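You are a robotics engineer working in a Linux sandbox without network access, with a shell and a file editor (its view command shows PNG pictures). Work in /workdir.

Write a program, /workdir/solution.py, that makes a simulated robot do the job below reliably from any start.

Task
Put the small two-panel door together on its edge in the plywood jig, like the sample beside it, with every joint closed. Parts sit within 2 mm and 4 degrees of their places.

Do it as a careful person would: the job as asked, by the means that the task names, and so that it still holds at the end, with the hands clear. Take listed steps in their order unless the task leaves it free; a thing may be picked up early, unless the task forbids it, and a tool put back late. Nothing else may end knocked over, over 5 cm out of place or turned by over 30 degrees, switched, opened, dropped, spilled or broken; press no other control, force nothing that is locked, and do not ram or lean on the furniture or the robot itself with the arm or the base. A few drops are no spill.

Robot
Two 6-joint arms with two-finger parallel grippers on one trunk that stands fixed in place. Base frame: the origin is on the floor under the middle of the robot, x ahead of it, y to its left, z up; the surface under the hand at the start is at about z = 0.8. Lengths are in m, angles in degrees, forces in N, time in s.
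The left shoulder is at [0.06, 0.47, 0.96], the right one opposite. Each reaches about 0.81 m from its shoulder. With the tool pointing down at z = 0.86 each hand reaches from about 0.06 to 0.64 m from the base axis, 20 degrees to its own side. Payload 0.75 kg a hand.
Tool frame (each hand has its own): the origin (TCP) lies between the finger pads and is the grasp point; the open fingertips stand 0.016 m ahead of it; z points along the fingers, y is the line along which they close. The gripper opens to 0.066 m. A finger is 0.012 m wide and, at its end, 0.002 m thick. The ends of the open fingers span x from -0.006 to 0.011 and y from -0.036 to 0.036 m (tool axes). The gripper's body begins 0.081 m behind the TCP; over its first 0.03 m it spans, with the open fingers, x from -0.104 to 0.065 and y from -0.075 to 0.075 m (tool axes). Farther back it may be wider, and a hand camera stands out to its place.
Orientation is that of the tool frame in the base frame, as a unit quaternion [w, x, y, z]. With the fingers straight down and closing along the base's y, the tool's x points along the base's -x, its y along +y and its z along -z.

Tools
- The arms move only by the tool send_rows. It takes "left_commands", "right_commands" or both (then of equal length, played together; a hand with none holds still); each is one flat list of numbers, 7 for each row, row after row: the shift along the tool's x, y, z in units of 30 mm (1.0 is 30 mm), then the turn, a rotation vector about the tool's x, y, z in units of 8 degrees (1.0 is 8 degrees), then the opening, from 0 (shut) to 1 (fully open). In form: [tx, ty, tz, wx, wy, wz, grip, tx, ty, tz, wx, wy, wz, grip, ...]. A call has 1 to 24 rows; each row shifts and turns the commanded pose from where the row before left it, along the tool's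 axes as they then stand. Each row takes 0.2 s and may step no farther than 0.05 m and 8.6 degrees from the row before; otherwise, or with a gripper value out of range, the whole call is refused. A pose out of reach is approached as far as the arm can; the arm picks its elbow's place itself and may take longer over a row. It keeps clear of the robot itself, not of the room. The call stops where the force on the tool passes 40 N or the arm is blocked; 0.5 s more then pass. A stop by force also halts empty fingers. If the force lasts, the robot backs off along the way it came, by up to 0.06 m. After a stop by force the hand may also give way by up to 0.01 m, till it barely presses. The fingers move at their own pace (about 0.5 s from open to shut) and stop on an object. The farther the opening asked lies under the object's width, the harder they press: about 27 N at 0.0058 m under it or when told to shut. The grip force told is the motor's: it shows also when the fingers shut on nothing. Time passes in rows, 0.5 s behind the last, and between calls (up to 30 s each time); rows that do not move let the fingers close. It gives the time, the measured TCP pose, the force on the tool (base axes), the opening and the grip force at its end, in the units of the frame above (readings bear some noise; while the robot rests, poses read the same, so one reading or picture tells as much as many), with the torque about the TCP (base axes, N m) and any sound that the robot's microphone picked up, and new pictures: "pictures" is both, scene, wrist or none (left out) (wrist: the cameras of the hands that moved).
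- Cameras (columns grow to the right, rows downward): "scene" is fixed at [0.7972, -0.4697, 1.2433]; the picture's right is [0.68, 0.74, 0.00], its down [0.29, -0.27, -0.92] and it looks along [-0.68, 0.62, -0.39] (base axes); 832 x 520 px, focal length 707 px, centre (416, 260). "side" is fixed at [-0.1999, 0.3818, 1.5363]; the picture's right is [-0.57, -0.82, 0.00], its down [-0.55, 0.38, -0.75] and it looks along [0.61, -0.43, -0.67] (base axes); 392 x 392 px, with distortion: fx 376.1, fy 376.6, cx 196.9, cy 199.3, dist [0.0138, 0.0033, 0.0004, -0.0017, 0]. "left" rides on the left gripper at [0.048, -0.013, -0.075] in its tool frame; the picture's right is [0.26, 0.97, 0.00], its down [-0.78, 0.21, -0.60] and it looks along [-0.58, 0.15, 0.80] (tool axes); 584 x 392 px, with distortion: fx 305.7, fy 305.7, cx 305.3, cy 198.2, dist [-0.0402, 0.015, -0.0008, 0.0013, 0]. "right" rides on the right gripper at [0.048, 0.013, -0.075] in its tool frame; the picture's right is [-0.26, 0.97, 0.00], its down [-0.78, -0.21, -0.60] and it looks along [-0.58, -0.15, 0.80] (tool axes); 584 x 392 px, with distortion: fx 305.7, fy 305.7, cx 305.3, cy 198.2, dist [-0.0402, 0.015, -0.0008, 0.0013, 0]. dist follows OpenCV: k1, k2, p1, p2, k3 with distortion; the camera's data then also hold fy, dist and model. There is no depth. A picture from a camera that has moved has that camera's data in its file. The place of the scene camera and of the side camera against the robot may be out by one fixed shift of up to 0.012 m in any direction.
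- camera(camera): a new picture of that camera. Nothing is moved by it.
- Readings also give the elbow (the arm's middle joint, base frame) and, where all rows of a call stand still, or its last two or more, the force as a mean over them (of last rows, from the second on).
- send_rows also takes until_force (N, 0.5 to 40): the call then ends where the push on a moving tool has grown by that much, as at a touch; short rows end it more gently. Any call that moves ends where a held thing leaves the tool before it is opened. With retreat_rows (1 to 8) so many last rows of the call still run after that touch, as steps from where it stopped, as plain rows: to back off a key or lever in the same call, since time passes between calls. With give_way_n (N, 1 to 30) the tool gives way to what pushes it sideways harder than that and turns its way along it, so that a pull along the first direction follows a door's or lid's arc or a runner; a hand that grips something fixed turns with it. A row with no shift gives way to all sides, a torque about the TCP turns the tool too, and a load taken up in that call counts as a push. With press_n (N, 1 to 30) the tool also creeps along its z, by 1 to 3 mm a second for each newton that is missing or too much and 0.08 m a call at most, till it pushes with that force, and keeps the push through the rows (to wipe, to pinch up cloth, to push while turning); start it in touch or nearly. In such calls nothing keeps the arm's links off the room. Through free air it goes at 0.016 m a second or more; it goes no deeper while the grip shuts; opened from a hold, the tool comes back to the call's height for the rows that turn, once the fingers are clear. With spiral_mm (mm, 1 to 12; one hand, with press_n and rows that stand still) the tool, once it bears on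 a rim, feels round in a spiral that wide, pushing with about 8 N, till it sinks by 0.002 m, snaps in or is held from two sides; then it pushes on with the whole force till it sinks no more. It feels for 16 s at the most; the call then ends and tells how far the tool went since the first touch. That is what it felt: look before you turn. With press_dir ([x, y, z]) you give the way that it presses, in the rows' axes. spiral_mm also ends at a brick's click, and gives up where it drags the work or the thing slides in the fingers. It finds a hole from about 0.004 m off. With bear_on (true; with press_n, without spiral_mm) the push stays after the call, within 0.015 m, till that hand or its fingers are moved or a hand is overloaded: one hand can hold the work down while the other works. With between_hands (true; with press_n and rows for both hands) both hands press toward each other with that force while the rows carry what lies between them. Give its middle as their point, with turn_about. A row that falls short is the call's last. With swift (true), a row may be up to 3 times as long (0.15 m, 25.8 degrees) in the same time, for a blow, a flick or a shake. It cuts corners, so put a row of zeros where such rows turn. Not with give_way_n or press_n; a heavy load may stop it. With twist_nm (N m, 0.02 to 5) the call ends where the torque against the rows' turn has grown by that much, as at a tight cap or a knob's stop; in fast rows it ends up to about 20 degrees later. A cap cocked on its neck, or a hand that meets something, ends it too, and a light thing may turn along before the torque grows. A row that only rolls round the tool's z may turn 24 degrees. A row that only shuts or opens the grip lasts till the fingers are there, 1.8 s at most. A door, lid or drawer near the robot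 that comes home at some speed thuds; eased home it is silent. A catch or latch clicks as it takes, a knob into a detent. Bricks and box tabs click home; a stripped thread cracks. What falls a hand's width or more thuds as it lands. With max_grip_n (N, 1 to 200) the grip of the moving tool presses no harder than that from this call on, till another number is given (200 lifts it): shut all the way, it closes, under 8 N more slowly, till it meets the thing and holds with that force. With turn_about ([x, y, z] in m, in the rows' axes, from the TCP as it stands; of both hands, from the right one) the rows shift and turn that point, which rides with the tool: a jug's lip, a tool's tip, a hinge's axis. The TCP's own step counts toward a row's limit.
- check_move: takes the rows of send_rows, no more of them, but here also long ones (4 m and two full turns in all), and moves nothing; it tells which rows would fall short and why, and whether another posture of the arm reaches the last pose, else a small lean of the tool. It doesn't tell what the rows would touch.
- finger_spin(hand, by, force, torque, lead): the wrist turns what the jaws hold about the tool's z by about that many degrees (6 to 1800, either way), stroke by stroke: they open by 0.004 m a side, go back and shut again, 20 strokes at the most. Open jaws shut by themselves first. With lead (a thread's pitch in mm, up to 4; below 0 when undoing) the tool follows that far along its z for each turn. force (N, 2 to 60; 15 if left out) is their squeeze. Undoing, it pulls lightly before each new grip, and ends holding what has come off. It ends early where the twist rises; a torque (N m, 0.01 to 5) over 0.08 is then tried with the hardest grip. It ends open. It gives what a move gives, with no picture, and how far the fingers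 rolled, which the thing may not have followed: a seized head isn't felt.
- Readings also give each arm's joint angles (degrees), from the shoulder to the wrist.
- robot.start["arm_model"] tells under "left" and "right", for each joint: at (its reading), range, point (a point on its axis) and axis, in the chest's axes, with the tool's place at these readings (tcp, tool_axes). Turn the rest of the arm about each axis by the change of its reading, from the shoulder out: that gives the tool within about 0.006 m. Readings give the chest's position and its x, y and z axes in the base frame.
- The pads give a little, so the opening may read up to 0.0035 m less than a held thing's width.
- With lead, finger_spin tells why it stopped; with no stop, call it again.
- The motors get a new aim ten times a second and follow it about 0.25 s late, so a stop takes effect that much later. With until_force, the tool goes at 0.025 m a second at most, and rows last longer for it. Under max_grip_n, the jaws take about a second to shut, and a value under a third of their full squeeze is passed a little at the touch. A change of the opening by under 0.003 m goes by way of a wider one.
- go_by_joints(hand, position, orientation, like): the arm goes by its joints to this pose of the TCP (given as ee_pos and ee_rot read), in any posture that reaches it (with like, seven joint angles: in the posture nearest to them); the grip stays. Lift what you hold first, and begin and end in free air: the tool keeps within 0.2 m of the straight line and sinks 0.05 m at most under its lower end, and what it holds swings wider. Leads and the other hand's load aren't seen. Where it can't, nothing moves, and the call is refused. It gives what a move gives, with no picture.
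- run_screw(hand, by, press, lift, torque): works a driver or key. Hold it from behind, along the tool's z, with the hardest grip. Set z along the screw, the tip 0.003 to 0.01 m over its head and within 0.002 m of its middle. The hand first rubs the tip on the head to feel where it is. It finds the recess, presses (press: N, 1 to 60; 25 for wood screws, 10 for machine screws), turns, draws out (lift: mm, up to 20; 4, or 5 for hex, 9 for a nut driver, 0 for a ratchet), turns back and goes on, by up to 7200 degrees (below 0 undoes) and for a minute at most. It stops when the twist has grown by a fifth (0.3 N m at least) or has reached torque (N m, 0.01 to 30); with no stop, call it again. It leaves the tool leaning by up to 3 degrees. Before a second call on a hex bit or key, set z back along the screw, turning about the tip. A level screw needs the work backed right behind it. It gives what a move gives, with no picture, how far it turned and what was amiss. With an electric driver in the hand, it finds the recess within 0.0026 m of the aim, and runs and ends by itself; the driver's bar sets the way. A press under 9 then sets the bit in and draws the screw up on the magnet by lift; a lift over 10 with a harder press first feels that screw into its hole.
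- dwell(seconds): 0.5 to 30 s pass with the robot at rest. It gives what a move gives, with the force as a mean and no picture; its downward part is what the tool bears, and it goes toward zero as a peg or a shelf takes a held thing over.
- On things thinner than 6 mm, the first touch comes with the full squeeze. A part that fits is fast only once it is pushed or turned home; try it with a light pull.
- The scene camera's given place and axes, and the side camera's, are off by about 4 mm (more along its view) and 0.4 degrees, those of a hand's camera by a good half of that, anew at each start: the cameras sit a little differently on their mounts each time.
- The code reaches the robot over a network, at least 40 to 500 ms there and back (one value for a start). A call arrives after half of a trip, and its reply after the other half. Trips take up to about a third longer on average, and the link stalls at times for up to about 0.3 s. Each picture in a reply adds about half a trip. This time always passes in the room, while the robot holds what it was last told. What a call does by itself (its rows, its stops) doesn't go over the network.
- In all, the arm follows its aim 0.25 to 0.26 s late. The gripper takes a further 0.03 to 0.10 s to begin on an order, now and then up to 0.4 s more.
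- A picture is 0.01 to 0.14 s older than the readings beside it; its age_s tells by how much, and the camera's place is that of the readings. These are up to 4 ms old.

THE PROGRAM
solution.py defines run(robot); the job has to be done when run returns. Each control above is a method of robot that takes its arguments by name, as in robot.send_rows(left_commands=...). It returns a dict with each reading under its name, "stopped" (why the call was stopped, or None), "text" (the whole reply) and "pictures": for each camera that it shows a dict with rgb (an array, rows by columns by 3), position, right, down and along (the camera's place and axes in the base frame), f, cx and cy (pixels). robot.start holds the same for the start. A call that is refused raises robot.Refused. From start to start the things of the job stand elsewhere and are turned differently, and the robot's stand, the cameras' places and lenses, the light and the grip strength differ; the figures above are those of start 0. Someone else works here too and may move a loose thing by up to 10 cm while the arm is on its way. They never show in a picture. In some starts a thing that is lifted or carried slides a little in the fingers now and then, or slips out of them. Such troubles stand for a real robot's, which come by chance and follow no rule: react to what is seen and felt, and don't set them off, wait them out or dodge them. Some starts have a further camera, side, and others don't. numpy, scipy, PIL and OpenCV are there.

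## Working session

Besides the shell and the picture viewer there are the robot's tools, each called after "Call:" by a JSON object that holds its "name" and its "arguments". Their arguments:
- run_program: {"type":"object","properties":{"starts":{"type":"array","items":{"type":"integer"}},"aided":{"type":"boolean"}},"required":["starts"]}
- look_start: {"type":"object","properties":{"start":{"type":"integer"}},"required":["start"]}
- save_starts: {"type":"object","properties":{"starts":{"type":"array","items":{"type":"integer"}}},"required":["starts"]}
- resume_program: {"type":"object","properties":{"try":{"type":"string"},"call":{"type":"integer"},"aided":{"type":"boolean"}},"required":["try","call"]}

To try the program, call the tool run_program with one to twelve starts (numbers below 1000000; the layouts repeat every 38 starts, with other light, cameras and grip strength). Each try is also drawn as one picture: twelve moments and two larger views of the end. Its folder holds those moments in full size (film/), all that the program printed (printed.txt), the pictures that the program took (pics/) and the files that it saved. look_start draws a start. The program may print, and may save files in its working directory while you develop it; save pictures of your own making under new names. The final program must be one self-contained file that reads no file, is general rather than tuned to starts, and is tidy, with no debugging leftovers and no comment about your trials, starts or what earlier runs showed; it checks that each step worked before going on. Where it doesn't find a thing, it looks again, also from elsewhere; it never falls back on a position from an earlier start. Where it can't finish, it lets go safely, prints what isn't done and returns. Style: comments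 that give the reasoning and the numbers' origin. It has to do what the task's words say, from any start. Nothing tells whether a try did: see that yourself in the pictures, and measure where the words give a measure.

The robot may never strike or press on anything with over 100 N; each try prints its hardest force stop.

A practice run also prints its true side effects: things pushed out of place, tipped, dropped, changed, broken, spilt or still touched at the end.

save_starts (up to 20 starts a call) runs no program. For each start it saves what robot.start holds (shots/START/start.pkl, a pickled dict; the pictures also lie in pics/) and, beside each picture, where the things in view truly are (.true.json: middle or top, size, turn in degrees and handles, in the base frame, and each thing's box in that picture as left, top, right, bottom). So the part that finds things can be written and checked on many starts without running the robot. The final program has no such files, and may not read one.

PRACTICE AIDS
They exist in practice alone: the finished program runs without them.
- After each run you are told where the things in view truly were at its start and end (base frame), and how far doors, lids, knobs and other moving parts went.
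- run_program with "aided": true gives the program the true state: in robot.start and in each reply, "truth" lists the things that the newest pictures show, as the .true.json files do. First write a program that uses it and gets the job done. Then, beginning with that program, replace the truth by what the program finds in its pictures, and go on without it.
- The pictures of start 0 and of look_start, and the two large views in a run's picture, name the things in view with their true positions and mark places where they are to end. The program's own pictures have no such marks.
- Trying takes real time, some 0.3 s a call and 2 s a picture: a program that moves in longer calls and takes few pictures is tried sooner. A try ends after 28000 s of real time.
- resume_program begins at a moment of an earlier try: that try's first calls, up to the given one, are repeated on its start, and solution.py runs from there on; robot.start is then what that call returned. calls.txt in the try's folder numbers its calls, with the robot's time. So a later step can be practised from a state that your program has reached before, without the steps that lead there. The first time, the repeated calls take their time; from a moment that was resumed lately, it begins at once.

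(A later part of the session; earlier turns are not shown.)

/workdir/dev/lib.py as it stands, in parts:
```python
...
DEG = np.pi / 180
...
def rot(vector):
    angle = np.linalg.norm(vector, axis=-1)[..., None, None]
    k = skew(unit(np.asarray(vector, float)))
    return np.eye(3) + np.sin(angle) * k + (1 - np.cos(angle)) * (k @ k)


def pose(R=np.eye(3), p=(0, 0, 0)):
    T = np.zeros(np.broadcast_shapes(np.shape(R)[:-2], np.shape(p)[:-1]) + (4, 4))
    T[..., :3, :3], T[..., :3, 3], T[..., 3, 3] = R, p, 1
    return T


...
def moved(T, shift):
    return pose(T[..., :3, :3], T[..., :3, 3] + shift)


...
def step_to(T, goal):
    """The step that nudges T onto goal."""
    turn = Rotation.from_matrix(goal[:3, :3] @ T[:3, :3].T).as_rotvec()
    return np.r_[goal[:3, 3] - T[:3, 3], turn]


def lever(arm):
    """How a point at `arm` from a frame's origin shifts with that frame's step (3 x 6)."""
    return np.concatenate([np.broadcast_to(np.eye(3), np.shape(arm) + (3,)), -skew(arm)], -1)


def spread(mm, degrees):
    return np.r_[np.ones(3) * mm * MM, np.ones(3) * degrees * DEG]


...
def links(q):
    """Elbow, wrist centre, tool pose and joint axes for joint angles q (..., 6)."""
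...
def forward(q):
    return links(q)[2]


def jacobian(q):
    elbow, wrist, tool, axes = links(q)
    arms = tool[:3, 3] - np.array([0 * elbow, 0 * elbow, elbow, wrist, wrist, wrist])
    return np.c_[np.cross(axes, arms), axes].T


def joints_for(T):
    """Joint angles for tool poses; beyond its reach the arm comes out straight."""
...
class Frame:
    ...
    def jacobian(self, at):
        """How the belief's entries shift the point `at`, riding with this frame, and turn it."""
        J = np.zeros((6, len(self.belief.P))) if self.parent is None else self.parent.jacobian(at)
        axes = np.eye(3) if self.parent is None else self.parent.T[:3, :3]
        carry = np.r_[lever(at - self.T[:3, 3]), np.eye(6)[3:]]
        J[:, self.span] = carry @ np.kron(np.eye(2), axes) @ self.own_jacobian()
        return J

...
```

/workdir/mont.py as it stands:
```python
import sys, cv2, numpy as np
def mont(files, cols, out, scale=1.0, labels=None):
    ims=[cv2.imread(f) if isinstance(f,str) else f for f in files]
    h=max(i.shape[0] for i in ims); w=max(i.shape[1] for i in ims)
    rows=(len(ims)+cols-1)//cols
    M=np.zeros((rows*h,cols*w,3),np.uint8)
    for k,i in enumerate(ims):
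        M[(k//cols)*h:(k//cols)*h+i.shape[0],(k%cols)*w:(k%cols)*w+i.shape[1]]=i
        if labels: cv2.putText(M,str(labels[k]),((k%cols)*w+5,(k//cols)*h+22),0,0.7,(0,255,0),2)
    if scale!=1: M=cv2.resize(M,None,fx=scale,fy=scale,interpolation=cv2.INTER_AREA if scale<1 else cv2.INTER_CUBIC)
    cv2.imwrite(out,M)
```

View /workdir/v/a.png

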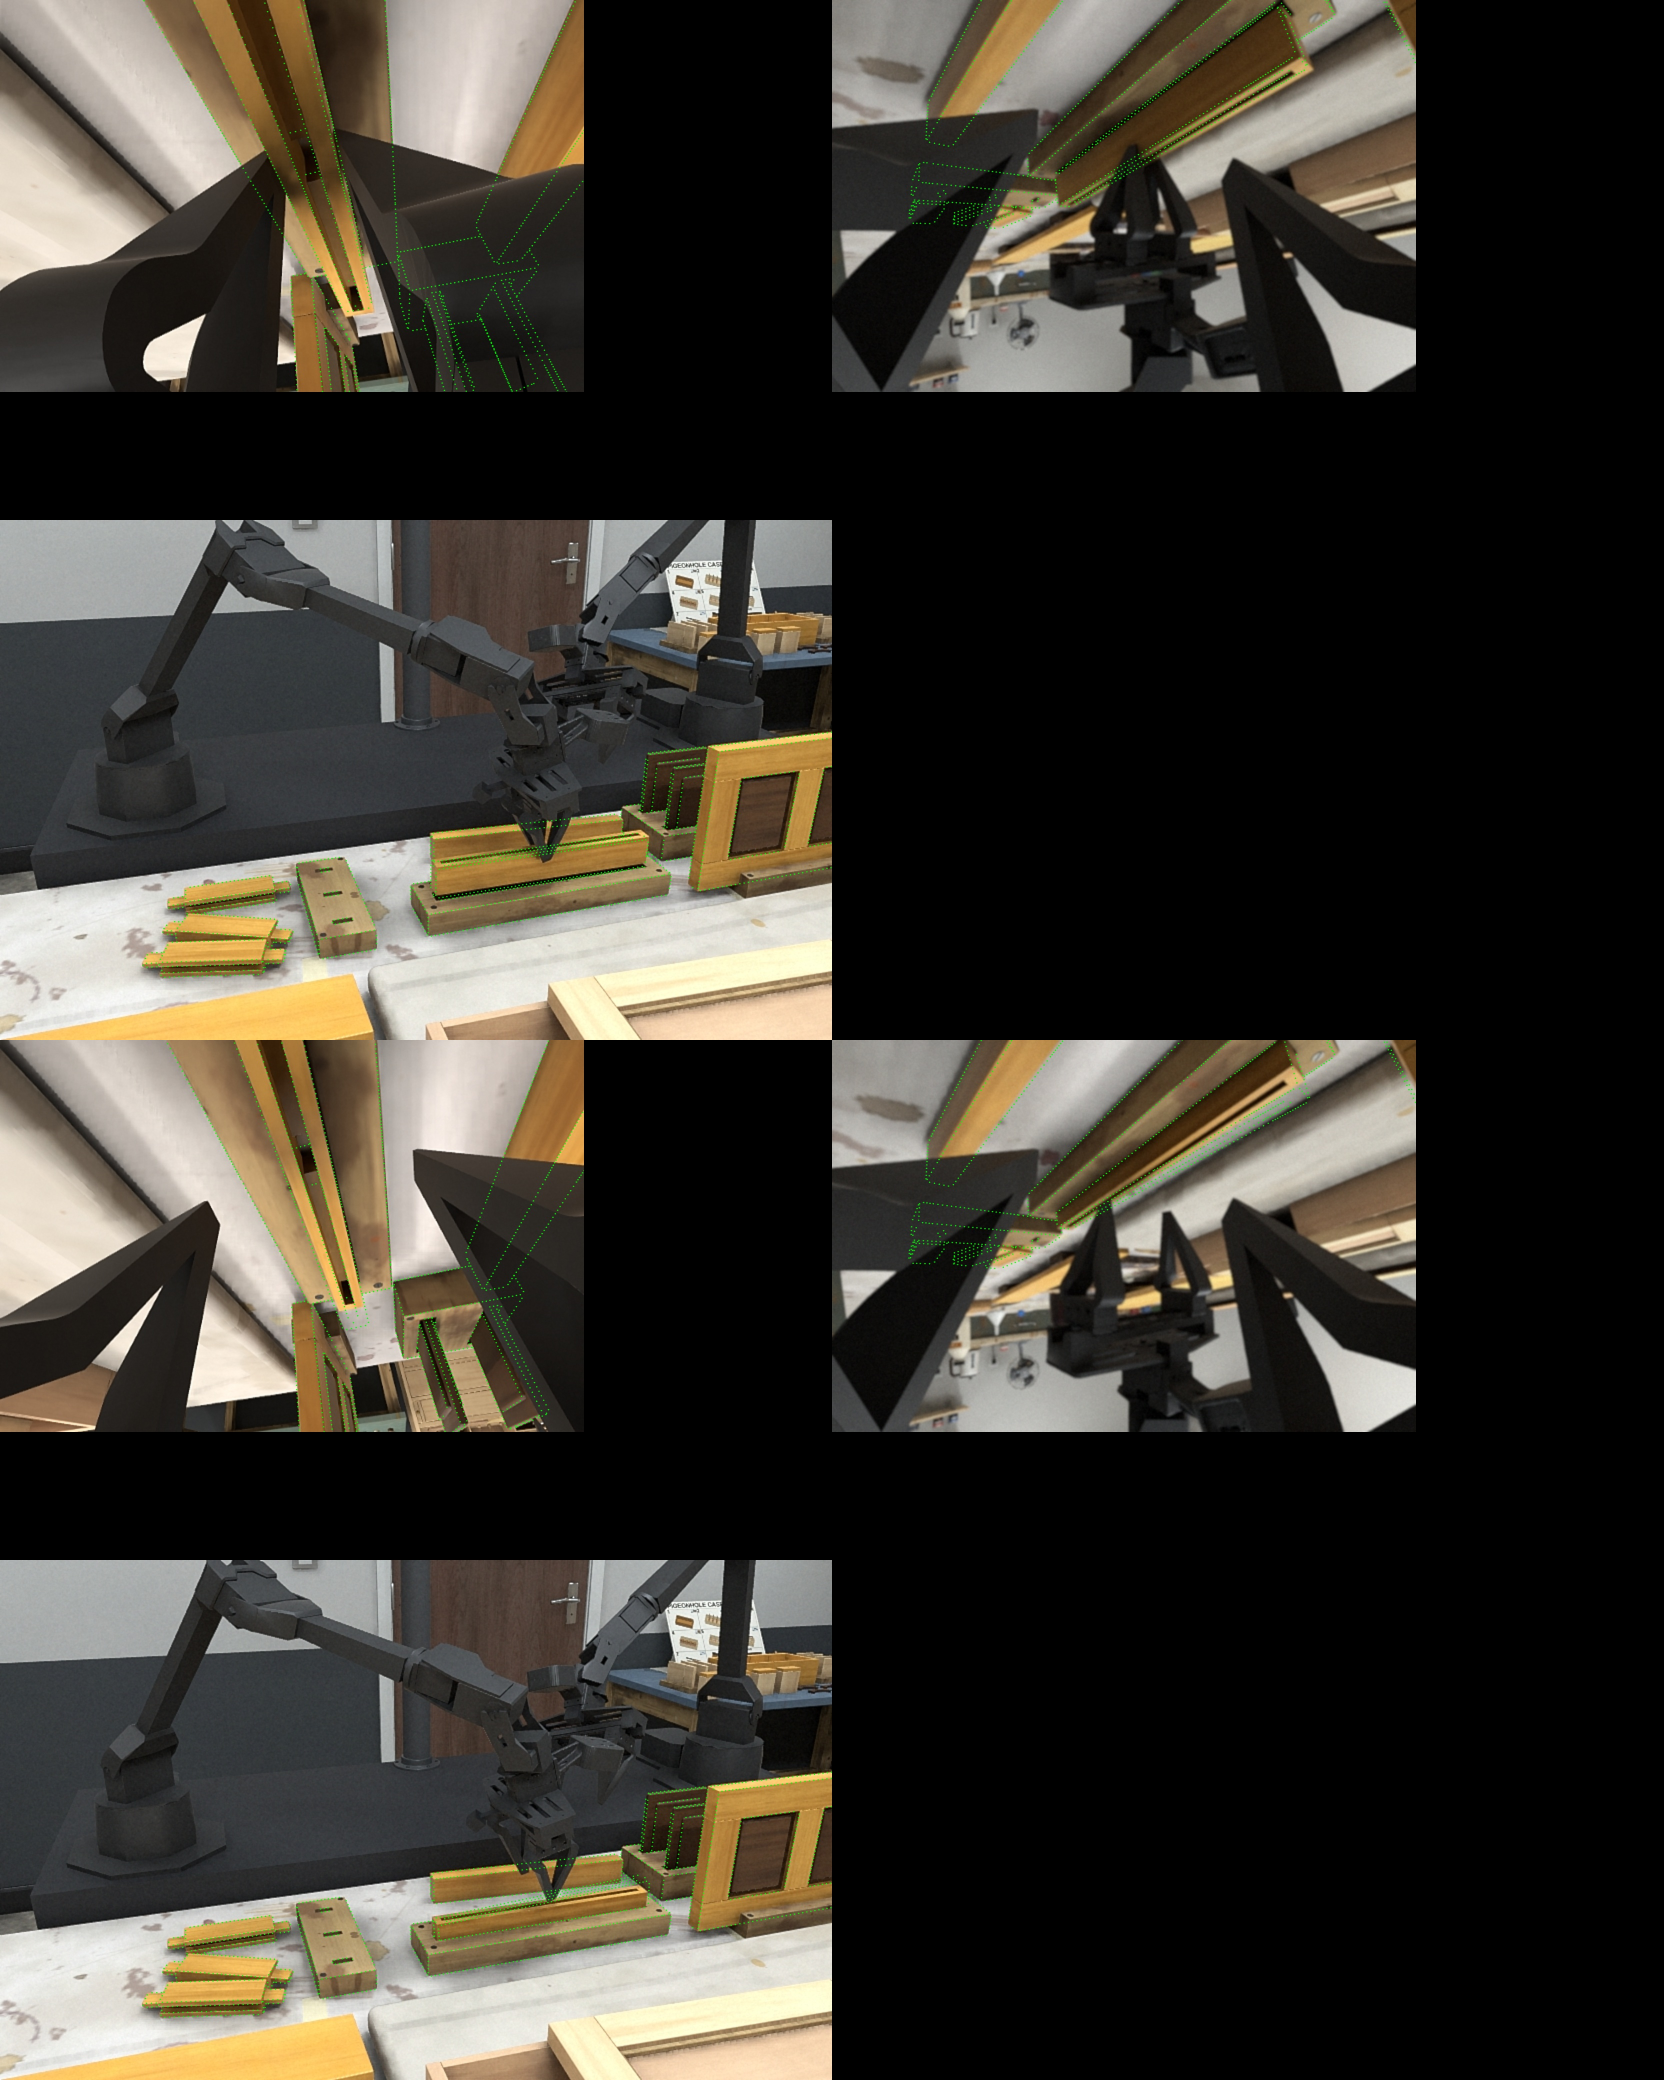

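View /workdir/v/b.png

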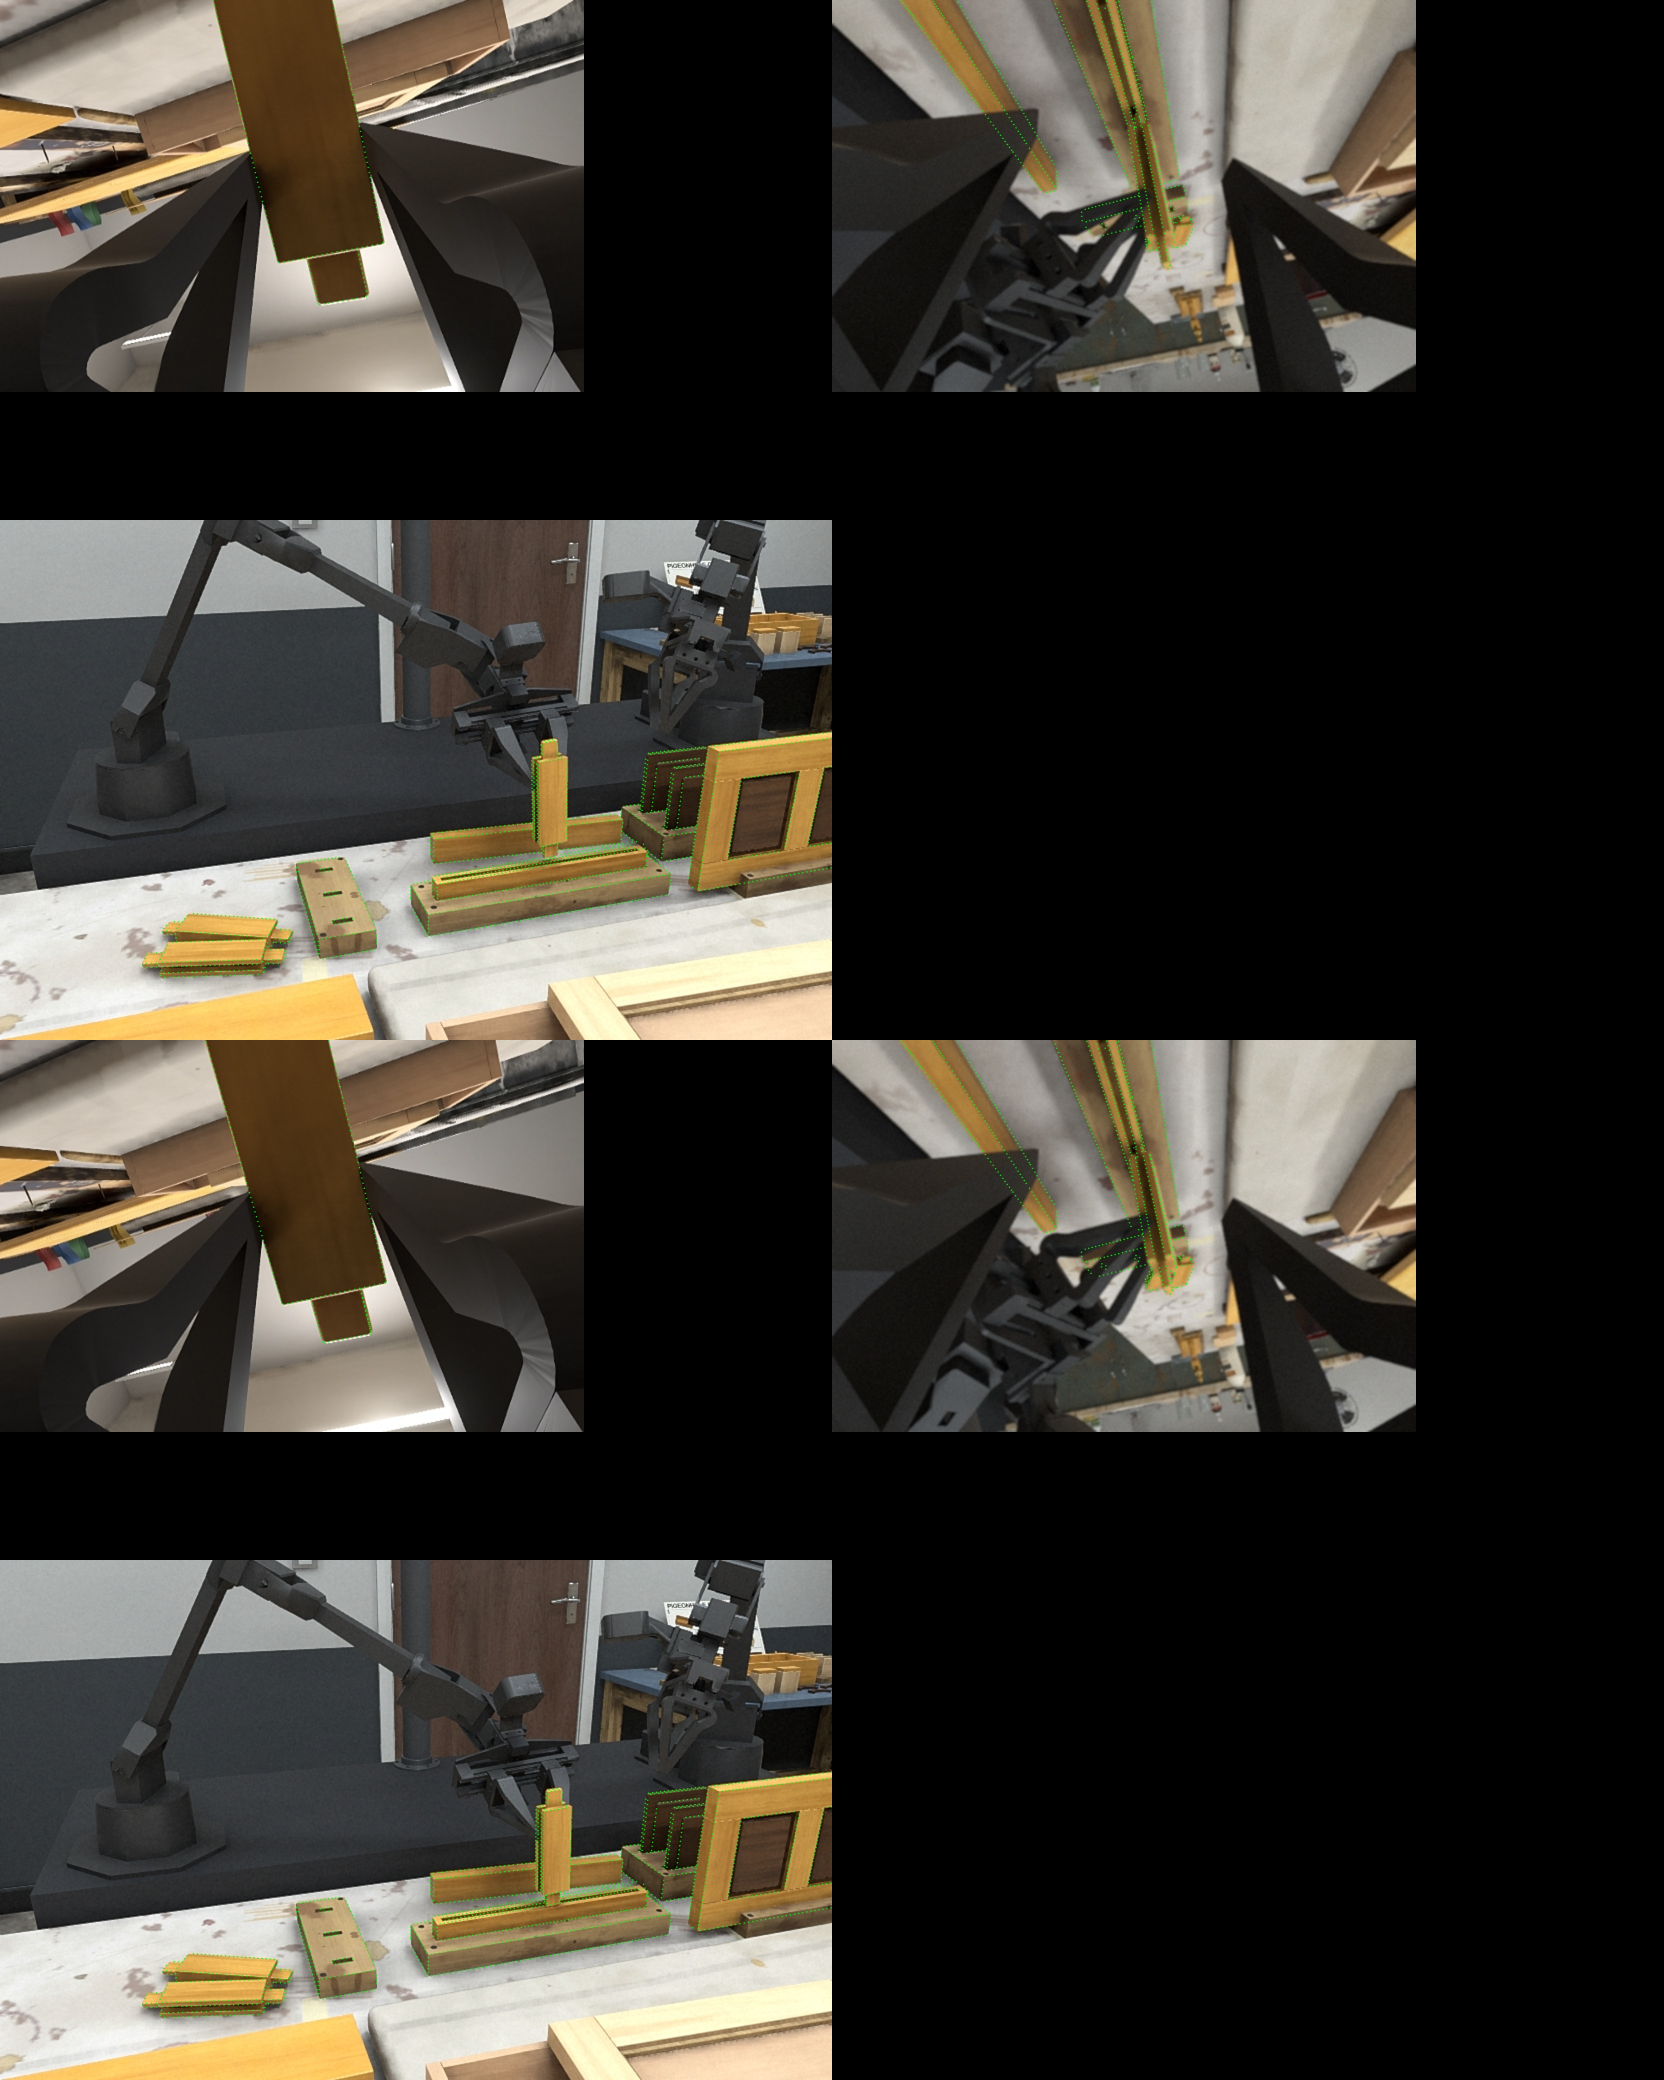

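```bash
cd /workdir/dev; python3 - <<'EOF'
from dev import *
st,calls=pickle.load(open('../runs/009_start12/rec.pkl','rb'))
for n,(name,kw,o) in enumerate(calls):
    if 34<n<75 or 108<n<130:
        if name=='camera': print(n,name,kw,o['pictures'][kw['camera']]['position'] if kw['camera']=='right' else '')
        else: k=[k for k in kw if 'commands' in k][0]; print(n,k[:5],len(kw[k])//7,o['t'],o['right_ee_pos'],o['right_joint angles'],o['right_ft_force'],o['right_finger_gap'])
EOF
```

```text
35 camera {'camera': 'right'} [0.3  0.07 1.02]
36 right 24 161.7 [0.3389, -0.0661, 0.9343] [60.1, 24.3, 0.0, 81.2, -12.7, 68.4, -161.2] [4.0, 8.5, 0.5] 0.0659
37 right 24 167.6 [0.3258, -0.148, 0.9579] [43.1, 0.0, 0.0, 115.4, 23.9, 41.4, -156.8] [4.3, 3.9, -0.5] 0.0659
38 right 22 173.0 [0.3318, -0.2592, 0.9602] [28.8, -19.9, 0.0, 143.7, 55.8, 18.9, -154.3] [4.6, 2.9, -1.1] 0.0659
39 camera {'camera': 'right'} [ 0.32 -0.34  1.  ]
40 right 24 179.7 [0.3523, -0.2553, 0.9346] [20.7, -8.4, 0.0, 137.5, 64.5, 32.7, -65.1] [-4.3, -1.3, -0.6] 0.0659
41 right 24 185.4 [0.3803, -0.258, 0.9166] [12.4, 3.8, 0.0, 130.8, 71.9, 46.9, 29.2] [-4.5, 0.0, 0.5] 0.0659
42 right 24 191.2 [0.4188, -0.272, 0.9072] [4.1, 16.1, 0.0, 124.0, 80.1, 60.8, 122.9] [-3.8, -0.5, 1.1] 0.0659
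43 right 3 192.7 [0.4217, -0.2732, 0.9082] [3.7, 16.6, 0.0, 123.6, 80.5, 61.5, 127.0] [-2.8, 0.6, 1.7] 0.0659
44 camera {'camera': 'right'} [ 0.46 -0.35  0.94]
45 right 24 199.5 [0.3904, -0.3383, 1.0155] [-2.1, -1.3, 0.0, 112.2, 47.4, 77.7, 73.9] [1.5, 0.7, -3.5] 0.0659
46 right 24 205.3 [0.333, -0.4695, 1.1184] [-9.0, -19.5, 0.0, 99.9, 12.6, 94.4, 17.9] [1.1, -0.2, -2.5] 0.0659
47 right 10 208.2 [0.2967, -0.5136, 1.163] [-11.3, -25.6, 0.0, 95.4, 1.0, 100.1, -0.9] [0.8, 0.4, -2.9] 0.0659
48 right 1 209.8 [0.2964, -0.5137, 1.1638] [-11.3, -25.7, 0.0, 95.4, 1.0, 100.1, -0.9] [1.6, 0.2, -2.1] 0.0659
49 right 24 215.7 [0.447, -0.2275, 1.0247] [30.4, 11.2, 0.0, 83.3, 3.8, 73.8, -17.7] [-5.3, -2.7, -1.0] 0.0659
50 right 17 220.1 [0.3394, -0.0011, 0.8699] [57.8, 34.8, 0.0, 76.4, 4.7, 55.7, -28.4] [-3.8, -5.9, 0.5] 0.0659
51 camera {'camera': 'right'} [ 0.32 -0.06  0.93]
52 right 1 222.5 [0.3399, 0.0001, 0.8697] [57.8, 34.9, 0.0, 76.3, 4.6, 55.4, -28.4] [-2.9, -4.3, 0.3] 0.0279
53 right 6 224.6 [0.3401, 0.0043, 0.8485] [58.0, 37.6, 0.0, 75.8, 4.8, 53.7, -28.3] [-3.3, -6.8, 1.3] 0.0279
54 right 4 226.5 [0.341, 0.0032, 0.8471] [57.8, 37.6, 0.0, 76.0, 5.1, 53.3, -28.7] [1.0, 0.2, 0.7] 0.0279
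55 right 5 228.5 [0.3401, 0.0063, 0.8371] [58.1, 39.0, 0.0, 75.4, 4.8, 52.9, -28.3] [-4.0, -6.2, 1.4] 0.0279
56 right 4 230.2 [0.3422, 0.0061, 0.8355] [57.9, 39.3, 0.0, 75.3, 5.1, 52.7, -28.7] [-2.2, -2.2, 1.1] 0.0279
57 right 4 232.1 [0.3422, 0.0062, 0.8354] [57.8, 39.3, 0.0, 75.3, 5.3, 52.7, -28.9] [-0.4, -1.1, 4.9] 0.0175
58 right 8 234.6 [0.342, 0.0028, 0.8742] [57.8, 36.3, 0.0, 72.7, 4.4, 59.2, -27.7] [0.9, 0.6, -5.0] 0.0175
59 camera {'camera': 'right'} [ 0.32 -0.06  0.94]
60 camera {'camera': 'scene'} 
61 right 11 239.7 [0.4, -0.0313, 0.8875] [49.5, 37.7, 0.0, 67.4, 8.4, 65.2, -45.0] [-0.1, -0.9, 0.2] 0.0175
62 right 5 241.7 [0.4001, -0.032, 0.8681] [49.4, 38.9, 0.0, 69.2, 8.8, 62.3, -45.4] [0.1, 1.4, 1.4] 0.0175
63 left_ 24 247.6 [0.3996, -0.0326, 0.8664] [49.4, 39.0, 0.0, 69.4, 8.8, 62.2, -45.4] [-0.4, -0.1, 0.9] 0.0175
64 left_ 24 253.4 [0.3993, -0.0328, 0.8651] [49.4, 39.1, 0.0, 69.5, 8.8, 62.2, -45.4] [-0.8, -0.6, 0.0] 0.0175
65 left_ 2 254.7 [0.3993, -0.0329, 0.8649] [49.3, 39.1, 0.0, 69.5, 8.9, 62.2, -45.4] [-1.0, -0.9, 0.4] 0.0175
66 camera {'camera': 'right'} [ 0.39 -0.1   0.93]
67 camera {'camera': 'left'} 
68 camera {'camera': 'scene'} 
69 right 4 259.4 [0.4006, -0.0309, 0.868] [49.3, 39.1, 0.0, 68.8, 8.9, 62.5, -45.0] [-4.8, -5.9, -1.2] 0.0175
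70 right 4 261.2 [0.3998, -0.031, 0.8675] [49.3, 39.1, 0.0, 69.0, 9.1, 62.4, -45.0] [4.7, 4.2, -3.1] 0.0175
71 camera {'camera': 'right'} [ 0.39 -0.09  0.93]
72 camera {'camera': 'left'} 
73 camera {'camera': 'scene'} 
74 right 3 265.4 [0.3992, -0.0279, 0.8686] [49.6, 39.2, 0.0, 68.6, 9.3, 62.4, -45.2] [-5.7, -7.1, -0.6] 0.0175
109 right 4 345.6 [0.3007, -0.3406, 0.834] [45.3, 14.9, 0.0, 125.1, -26.5, 63.8, -29.3] [-0.9, -0.1, 2.3] 0.0441
110 right 5 347.5 [0.2998, -0.3468, 0.8239] [44.4, 15.6, 0.0, 126.7, -27.2, 61.1, -29.0] [0.7, 0.9, 1.8] 0.0441
111 right 4 349.4 [0.3, -0.3473, 0.8243] [44.4, 15.8, 0.0, 126.5, -27.3, 61.5, -29.0] [-2.4, -3.1, 0.6] 0.0441
112 right 4 351.3 [0.3003, -0.3472, 0.8244] [44.4, 15.8, 0.0, 126.5, -27.3, 61.5, -29.0] [-1.9, -1.8, 1.4] 0.0331
113 right 8 353.9 [0.2991, -0.3452, 0.8712] [44.7, 8.5, 0.0, 124.7, -25.2, 69.3, -32.9] [-0.3, 0.6, -4.9] 0.0331
114 camera {'camera': 'right'} [ 0.28 -0.35  0.96]
115 camera {'camera': 'scene'} 
116 right 24 361.6 [0.3922, -0.207, 0.9483] [57.2, 13.0, 0.0, 106.0, -48.6, 65.8, 33.6] [-2.0, -5.4, -0.9] 0.0331
117 right 24 367.4 [0.3885, -0.0302, 1.0461] [71.6, 22.6, 0.0, 85.4, -73.3, 64.6, 106.1] [-2.0, -6.1, -0.6] 0.0331
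118 right 6 369.5 [0.3812, -0.0229, 0.9748] [72.1, 28.4, 0.0, 87.3, -71.6, 62.5, 110.7] [0.6, 1.7, 1.9] 0.0331
119 right 5 371.5 [0.3828, -0.0229, 0.9564] [71.9, 30.2, 0.0, 88.2, -73.0, 61.8, 113.5] [-0.1, 0.6, 2.2] 0.0331
120 left_ 24 377.5 [0.3827, -0.0233, 0.9548] [71.9, 30.3, 0.0, 88.3, -73.0, 61.7, 113.5] [-0.9, 0.6, 1.5] 0.0331
121 left_ 19 382.3 [0.3827, -0.0237, 0.9539] [71.9, 30.4, 0.0, 88.4, -73.1, 61.7, 113.5] [0.3, -0.6, 1.9] 0.0331
122 camera {'camera': 'right'} [ 0.29 -0.01  0.95]
123 camera {'camera': 'left'} 
124 camera {'camera': 'scene'} 
125 right 5 386.8 [0.3817, -0.0229, 0.9534] [71.8, 29.3, 0.0, 90.7, -75.1, 59.2, 113.7] [2.4, 7.7, -3.6] 0.0331
126 right 4 388.6 [0.3823, -0.0217, 0.9541] [71.7, 29.2, 0.0, 90.7, -75.4, 58.8, 113.6] [1.1, 6.0, -2.9] 0.0331
127 camera {'camera': 'right'} [ 0.29 -0.01  0.95]
128 camera {'camera': 'left'} 
129 camera {'camera': 'scene'} 
```

```bash
cd /workdir/dev; cat > t4.py <<'EOF'
from dev import *
def gravity(q):
    def Uf(q):
        e,w,T,_=links(q); return 9.8*(0.8*e[2]*0.7+0.75*(e[2]+w[2])/2+0.8*(w+T[:3,2]*0.07)[2])
    return np.array([-(Uf(q+d)-Uf(q))/1e-5 for d in np.eye(6)*1e-5])
def reading(o,h): return moved(pose(Rotation.from_quat(np.roll(o[h+'_ee_rot'],-1)).as_matrix(),o[h+'_ee_pos']),-np.array([.06,.47 if h=='left' else -.47,.96]))
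def records(f,h):
    st,calls=pickle.load(open(f,'rb')); C=reading(st,h); C0=C.copy(); out=[]; qp=joints_for(C)
    for name,kw,o in calls:
        if h+'_commands' not in kw: continue
        qs=[joints_for(C)]
        for r in np.reshape(kw[h+'_commands'],(-1,7)): C=C@pose(rot(r[3:6]*8*DEG),r[:3]*.03); qs.append(joints_for(C))
        q=joints_for(reading(o,h)); qs=np.array(qs)
        if np.abs(qs[-1]-qs[-2]).max()<1e-6 and abs(o[h+'_ft_force'][2])<7 and len(qs)>3:
            k=max(0,len(qs)-6); dq=(q-qp) if len(qs)<8 else qs[-1]-qs[k]
            out.append((qs[-1],q,dq,np.array(o[h+'_ft_force']),np.array(o[h+'_ft_torque'])))
        qp=q
    return C0,out
if __name__=='__main__':
  for f in sys.argv[1:]:
    for h in('left','right'):
        C0,R=records(f,h); A,b,AF,bF=[],[],[],[]
        for qc,q,dq,F,M in R:
            J=jacobian(q); E=np.linalg.solve(J,np.r_[lever(forward(q)[:3,3]-C0[:3,3]),np.eye(6)[3:]])
            ok=np.abs(dq)>0.3*DEG; g=gravity(q)
            A.append(np.c_[E,np.diag(np.sign(dq)),np.diag(g)[:,1:5],np.diag(np.sign(dq)*np.abs(g))[:,1:3]][ok]); b.append((qc-q)[ok])
        A,b=np.concatenate(A),np.concatenate(b); sig=np.r_[spread(5,1),np.full(6,DEG),np.full(4,DEG),np.full(2,.1*DEG)]
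        x=np.linalg.solve(A.T@A/(.1*DEG)**2+np.diag(sig**-2.),A.T@b/(.1*DEG)**2)
        print(f,h,len(R),'E',-x[:6]*U,'to down',step_to(C0,pose(np.diag([-1.,1,-1]),C0[:3,3]))[3:]/DEG,'half',x[6:12]/DEG,'grav',x[12:]/DEG,'res',np.std(b-A@x)/DEG)
EOF
python3 t4.py ../runs/008_start12/rec.pkl ../runs/009_start12/rec.pkl
```

```text
../runs/008_start12/rec.pkl left 7 E [-1.43  1.02 10.31 -1.07 -0.79  0.  ] to down [-0.92 -0.46  0.23] half [0.22 0.18 0.2  0.19 0.13 0.3 ] grav [-0.19 -0.18 -1.07 -0.64  0.11  0.07] res 0.15536773663496314
../runs/008_start12/rec.pkl right 31 E [ 0.44  0.47  7.68  0.93 -0.62 -0.18] to down [ 0.69 -0.57 -0.34] half [ 0.15  0.36 -0.73  0.16  0.13  0.15] grav [-0.17 -0.15  0.01 -0.07  0.07  0.32] res 0.21904579795251133
../runs/009_start12/rec.pkl left 9 E [ 0.43 -0.22  7.37 -1.17 -0.4   0.13] to down [-0.92 -0.46  0.23] half [0.12 0.17 0.3  0.16 0.1  0.11] grav [-0.08 -0.14 -0.5   0.58  0.04  0.06] res 0.2017619891235229
../runs/009_start12/rec.pkl right 54 E [ 0.1   1.03  7.88  0.92 -0.71  0.11] to down [ 0.69 -0.57 -0.34] half [0.06 0.41 0.65 0.04 0.11 0.11] grav [-0.14 -0.18 -1.09  0.09  0.06 -0.12] res 0.2644929652680679
```

```bash
cd /workdir/dev; cat > t5.py <<'EOF'
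from t4 import *
def records(f,h):
    st,calls=pickle.load(open(f,'rb')); C=reading(st,h); C0=C.copy(); out=[]
    for name,kw,o in [('',{},st)]+calls:
        if 't' not in o: continue
        for r in np.reshape(kw.get(h+'_commands',[]),(-1,7)): C=C@pose(rot(r[3:6]*8*DEG),r[:3]*.03)
        if name=='' or h+'_commands' not in kw or not np.any(kw[h+'_commands'][-7:-1]): out.append((joints_for(C),joints_for(reading(o,h)),np.r_[o[h+'_ft_force'],o[h+'_ft_torque']]))
    return C0,out
for f in sys.argv[1:]:
    for h in('left','right'):
        C0,R=records(f,h); A,b=[],[]
        for qc,q,W in R:
            if q[4]<30*DEG: continue
            J=jacobian(q); E=np.linalg.solve(J,np.r_[lever(forward(q)[:3,3]-C0[:3,3]),np.eye(6)[3:]]); g=gravity(q)
            A.append(np.c_[E,np.diag(J.T@W),np.diag(g)[:,1:5]]); b.append(qc-q)
        n=len(A); A,b=np.concatenate(A),np.concatenate(b); sig=np.r_[spread(10,1),np.full(6,10*DEG),np.full(4,DEG)]
        x=np.linalg.solve(A.T@A/(.1*DEG)**2+np.diag(sig**-2.),A.T@b/(.1*DEG)**2)
        print(f,h,n,'E',-x[:6]*U,'to down',step_to(C0,pose(np.diag([-1.,1,-1]),C0[:3,3]))[3:]/DEG,'deg/Nm',x[6:12]/DEG,'grav',x[12:]/DEG,'res',np.std((b-A@x).reshape(-1,6),0)/DEG,'tau sd',np.std(A[:,6:12].sum(1).reshape(-1,6),0))
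EOF
python3 t5.py ../runs/008_start12/rec.pkl ../runs/009_start12/rec.pkl
```

```text
../runs/008_start12/rec.pkl left 189 E [-0.5  -0.23 10.89 -1.26 -0.8   0.04] to down [-0.92 -0.46  0.23] deg/Nm [-0.   -0.09 -0.32  0.09  0.1   0.11] grav [-0.05 -0.19 -1.5  -0.58] res [0.03 0.14 0.08 0.07 0.05 0.1 ] tau sd [0.19 0.22 0.38 0.11 0.26 0.02]
../runs/008_start12/rec.pkl right 60 E [ 1.08  0.85  8.18  0.93 -0.84 -0.06] to down [ 0.69 -0.57 -0.34] deg/Nm [ 0.03 -0.74 -0.25  0.09 -0.04  4.68] grav [-0.12 -0.17 -0.59  0.75] res [0.16 0.34 0.19 0.21 0.18 0.23] tau sd [0.61 0.5  0.99 0.23 0.65 0.03]
../runs/009_start12/rec.pkl left 99 E [ 1.18 -0.06  7.05 -1.08 -0.52  0.16] to down [-0.92 -0.46  0.23] deg/Nm [ 0.01  0.23 -0.27 -0.05  0.05 -2.25] grav [-0.06 -0.1  -1.01 -1.25] res [0.1  0.21 0.13 0.14 0.1  0.2 ] tau sd [0.23 0.27 0.7  0.11 0.42 0.02]
../runs/009_start12/rec.pkl right 101 E [ 0.21  1.35  9.15  0.91 -0.76  0.12] to down [ 0.69 -0.57 -0.34] deg/Nm [-0.09 -0.27 -0.2  -0.54 -0.17 -5.64] grav [-0.11 -0.22 -1.19  0.58] res [0.15 0.48 0.26 0.2  0.29 0.28] tau sd [0.43 2.33 1.33 0.41 0.89 0.04]
```

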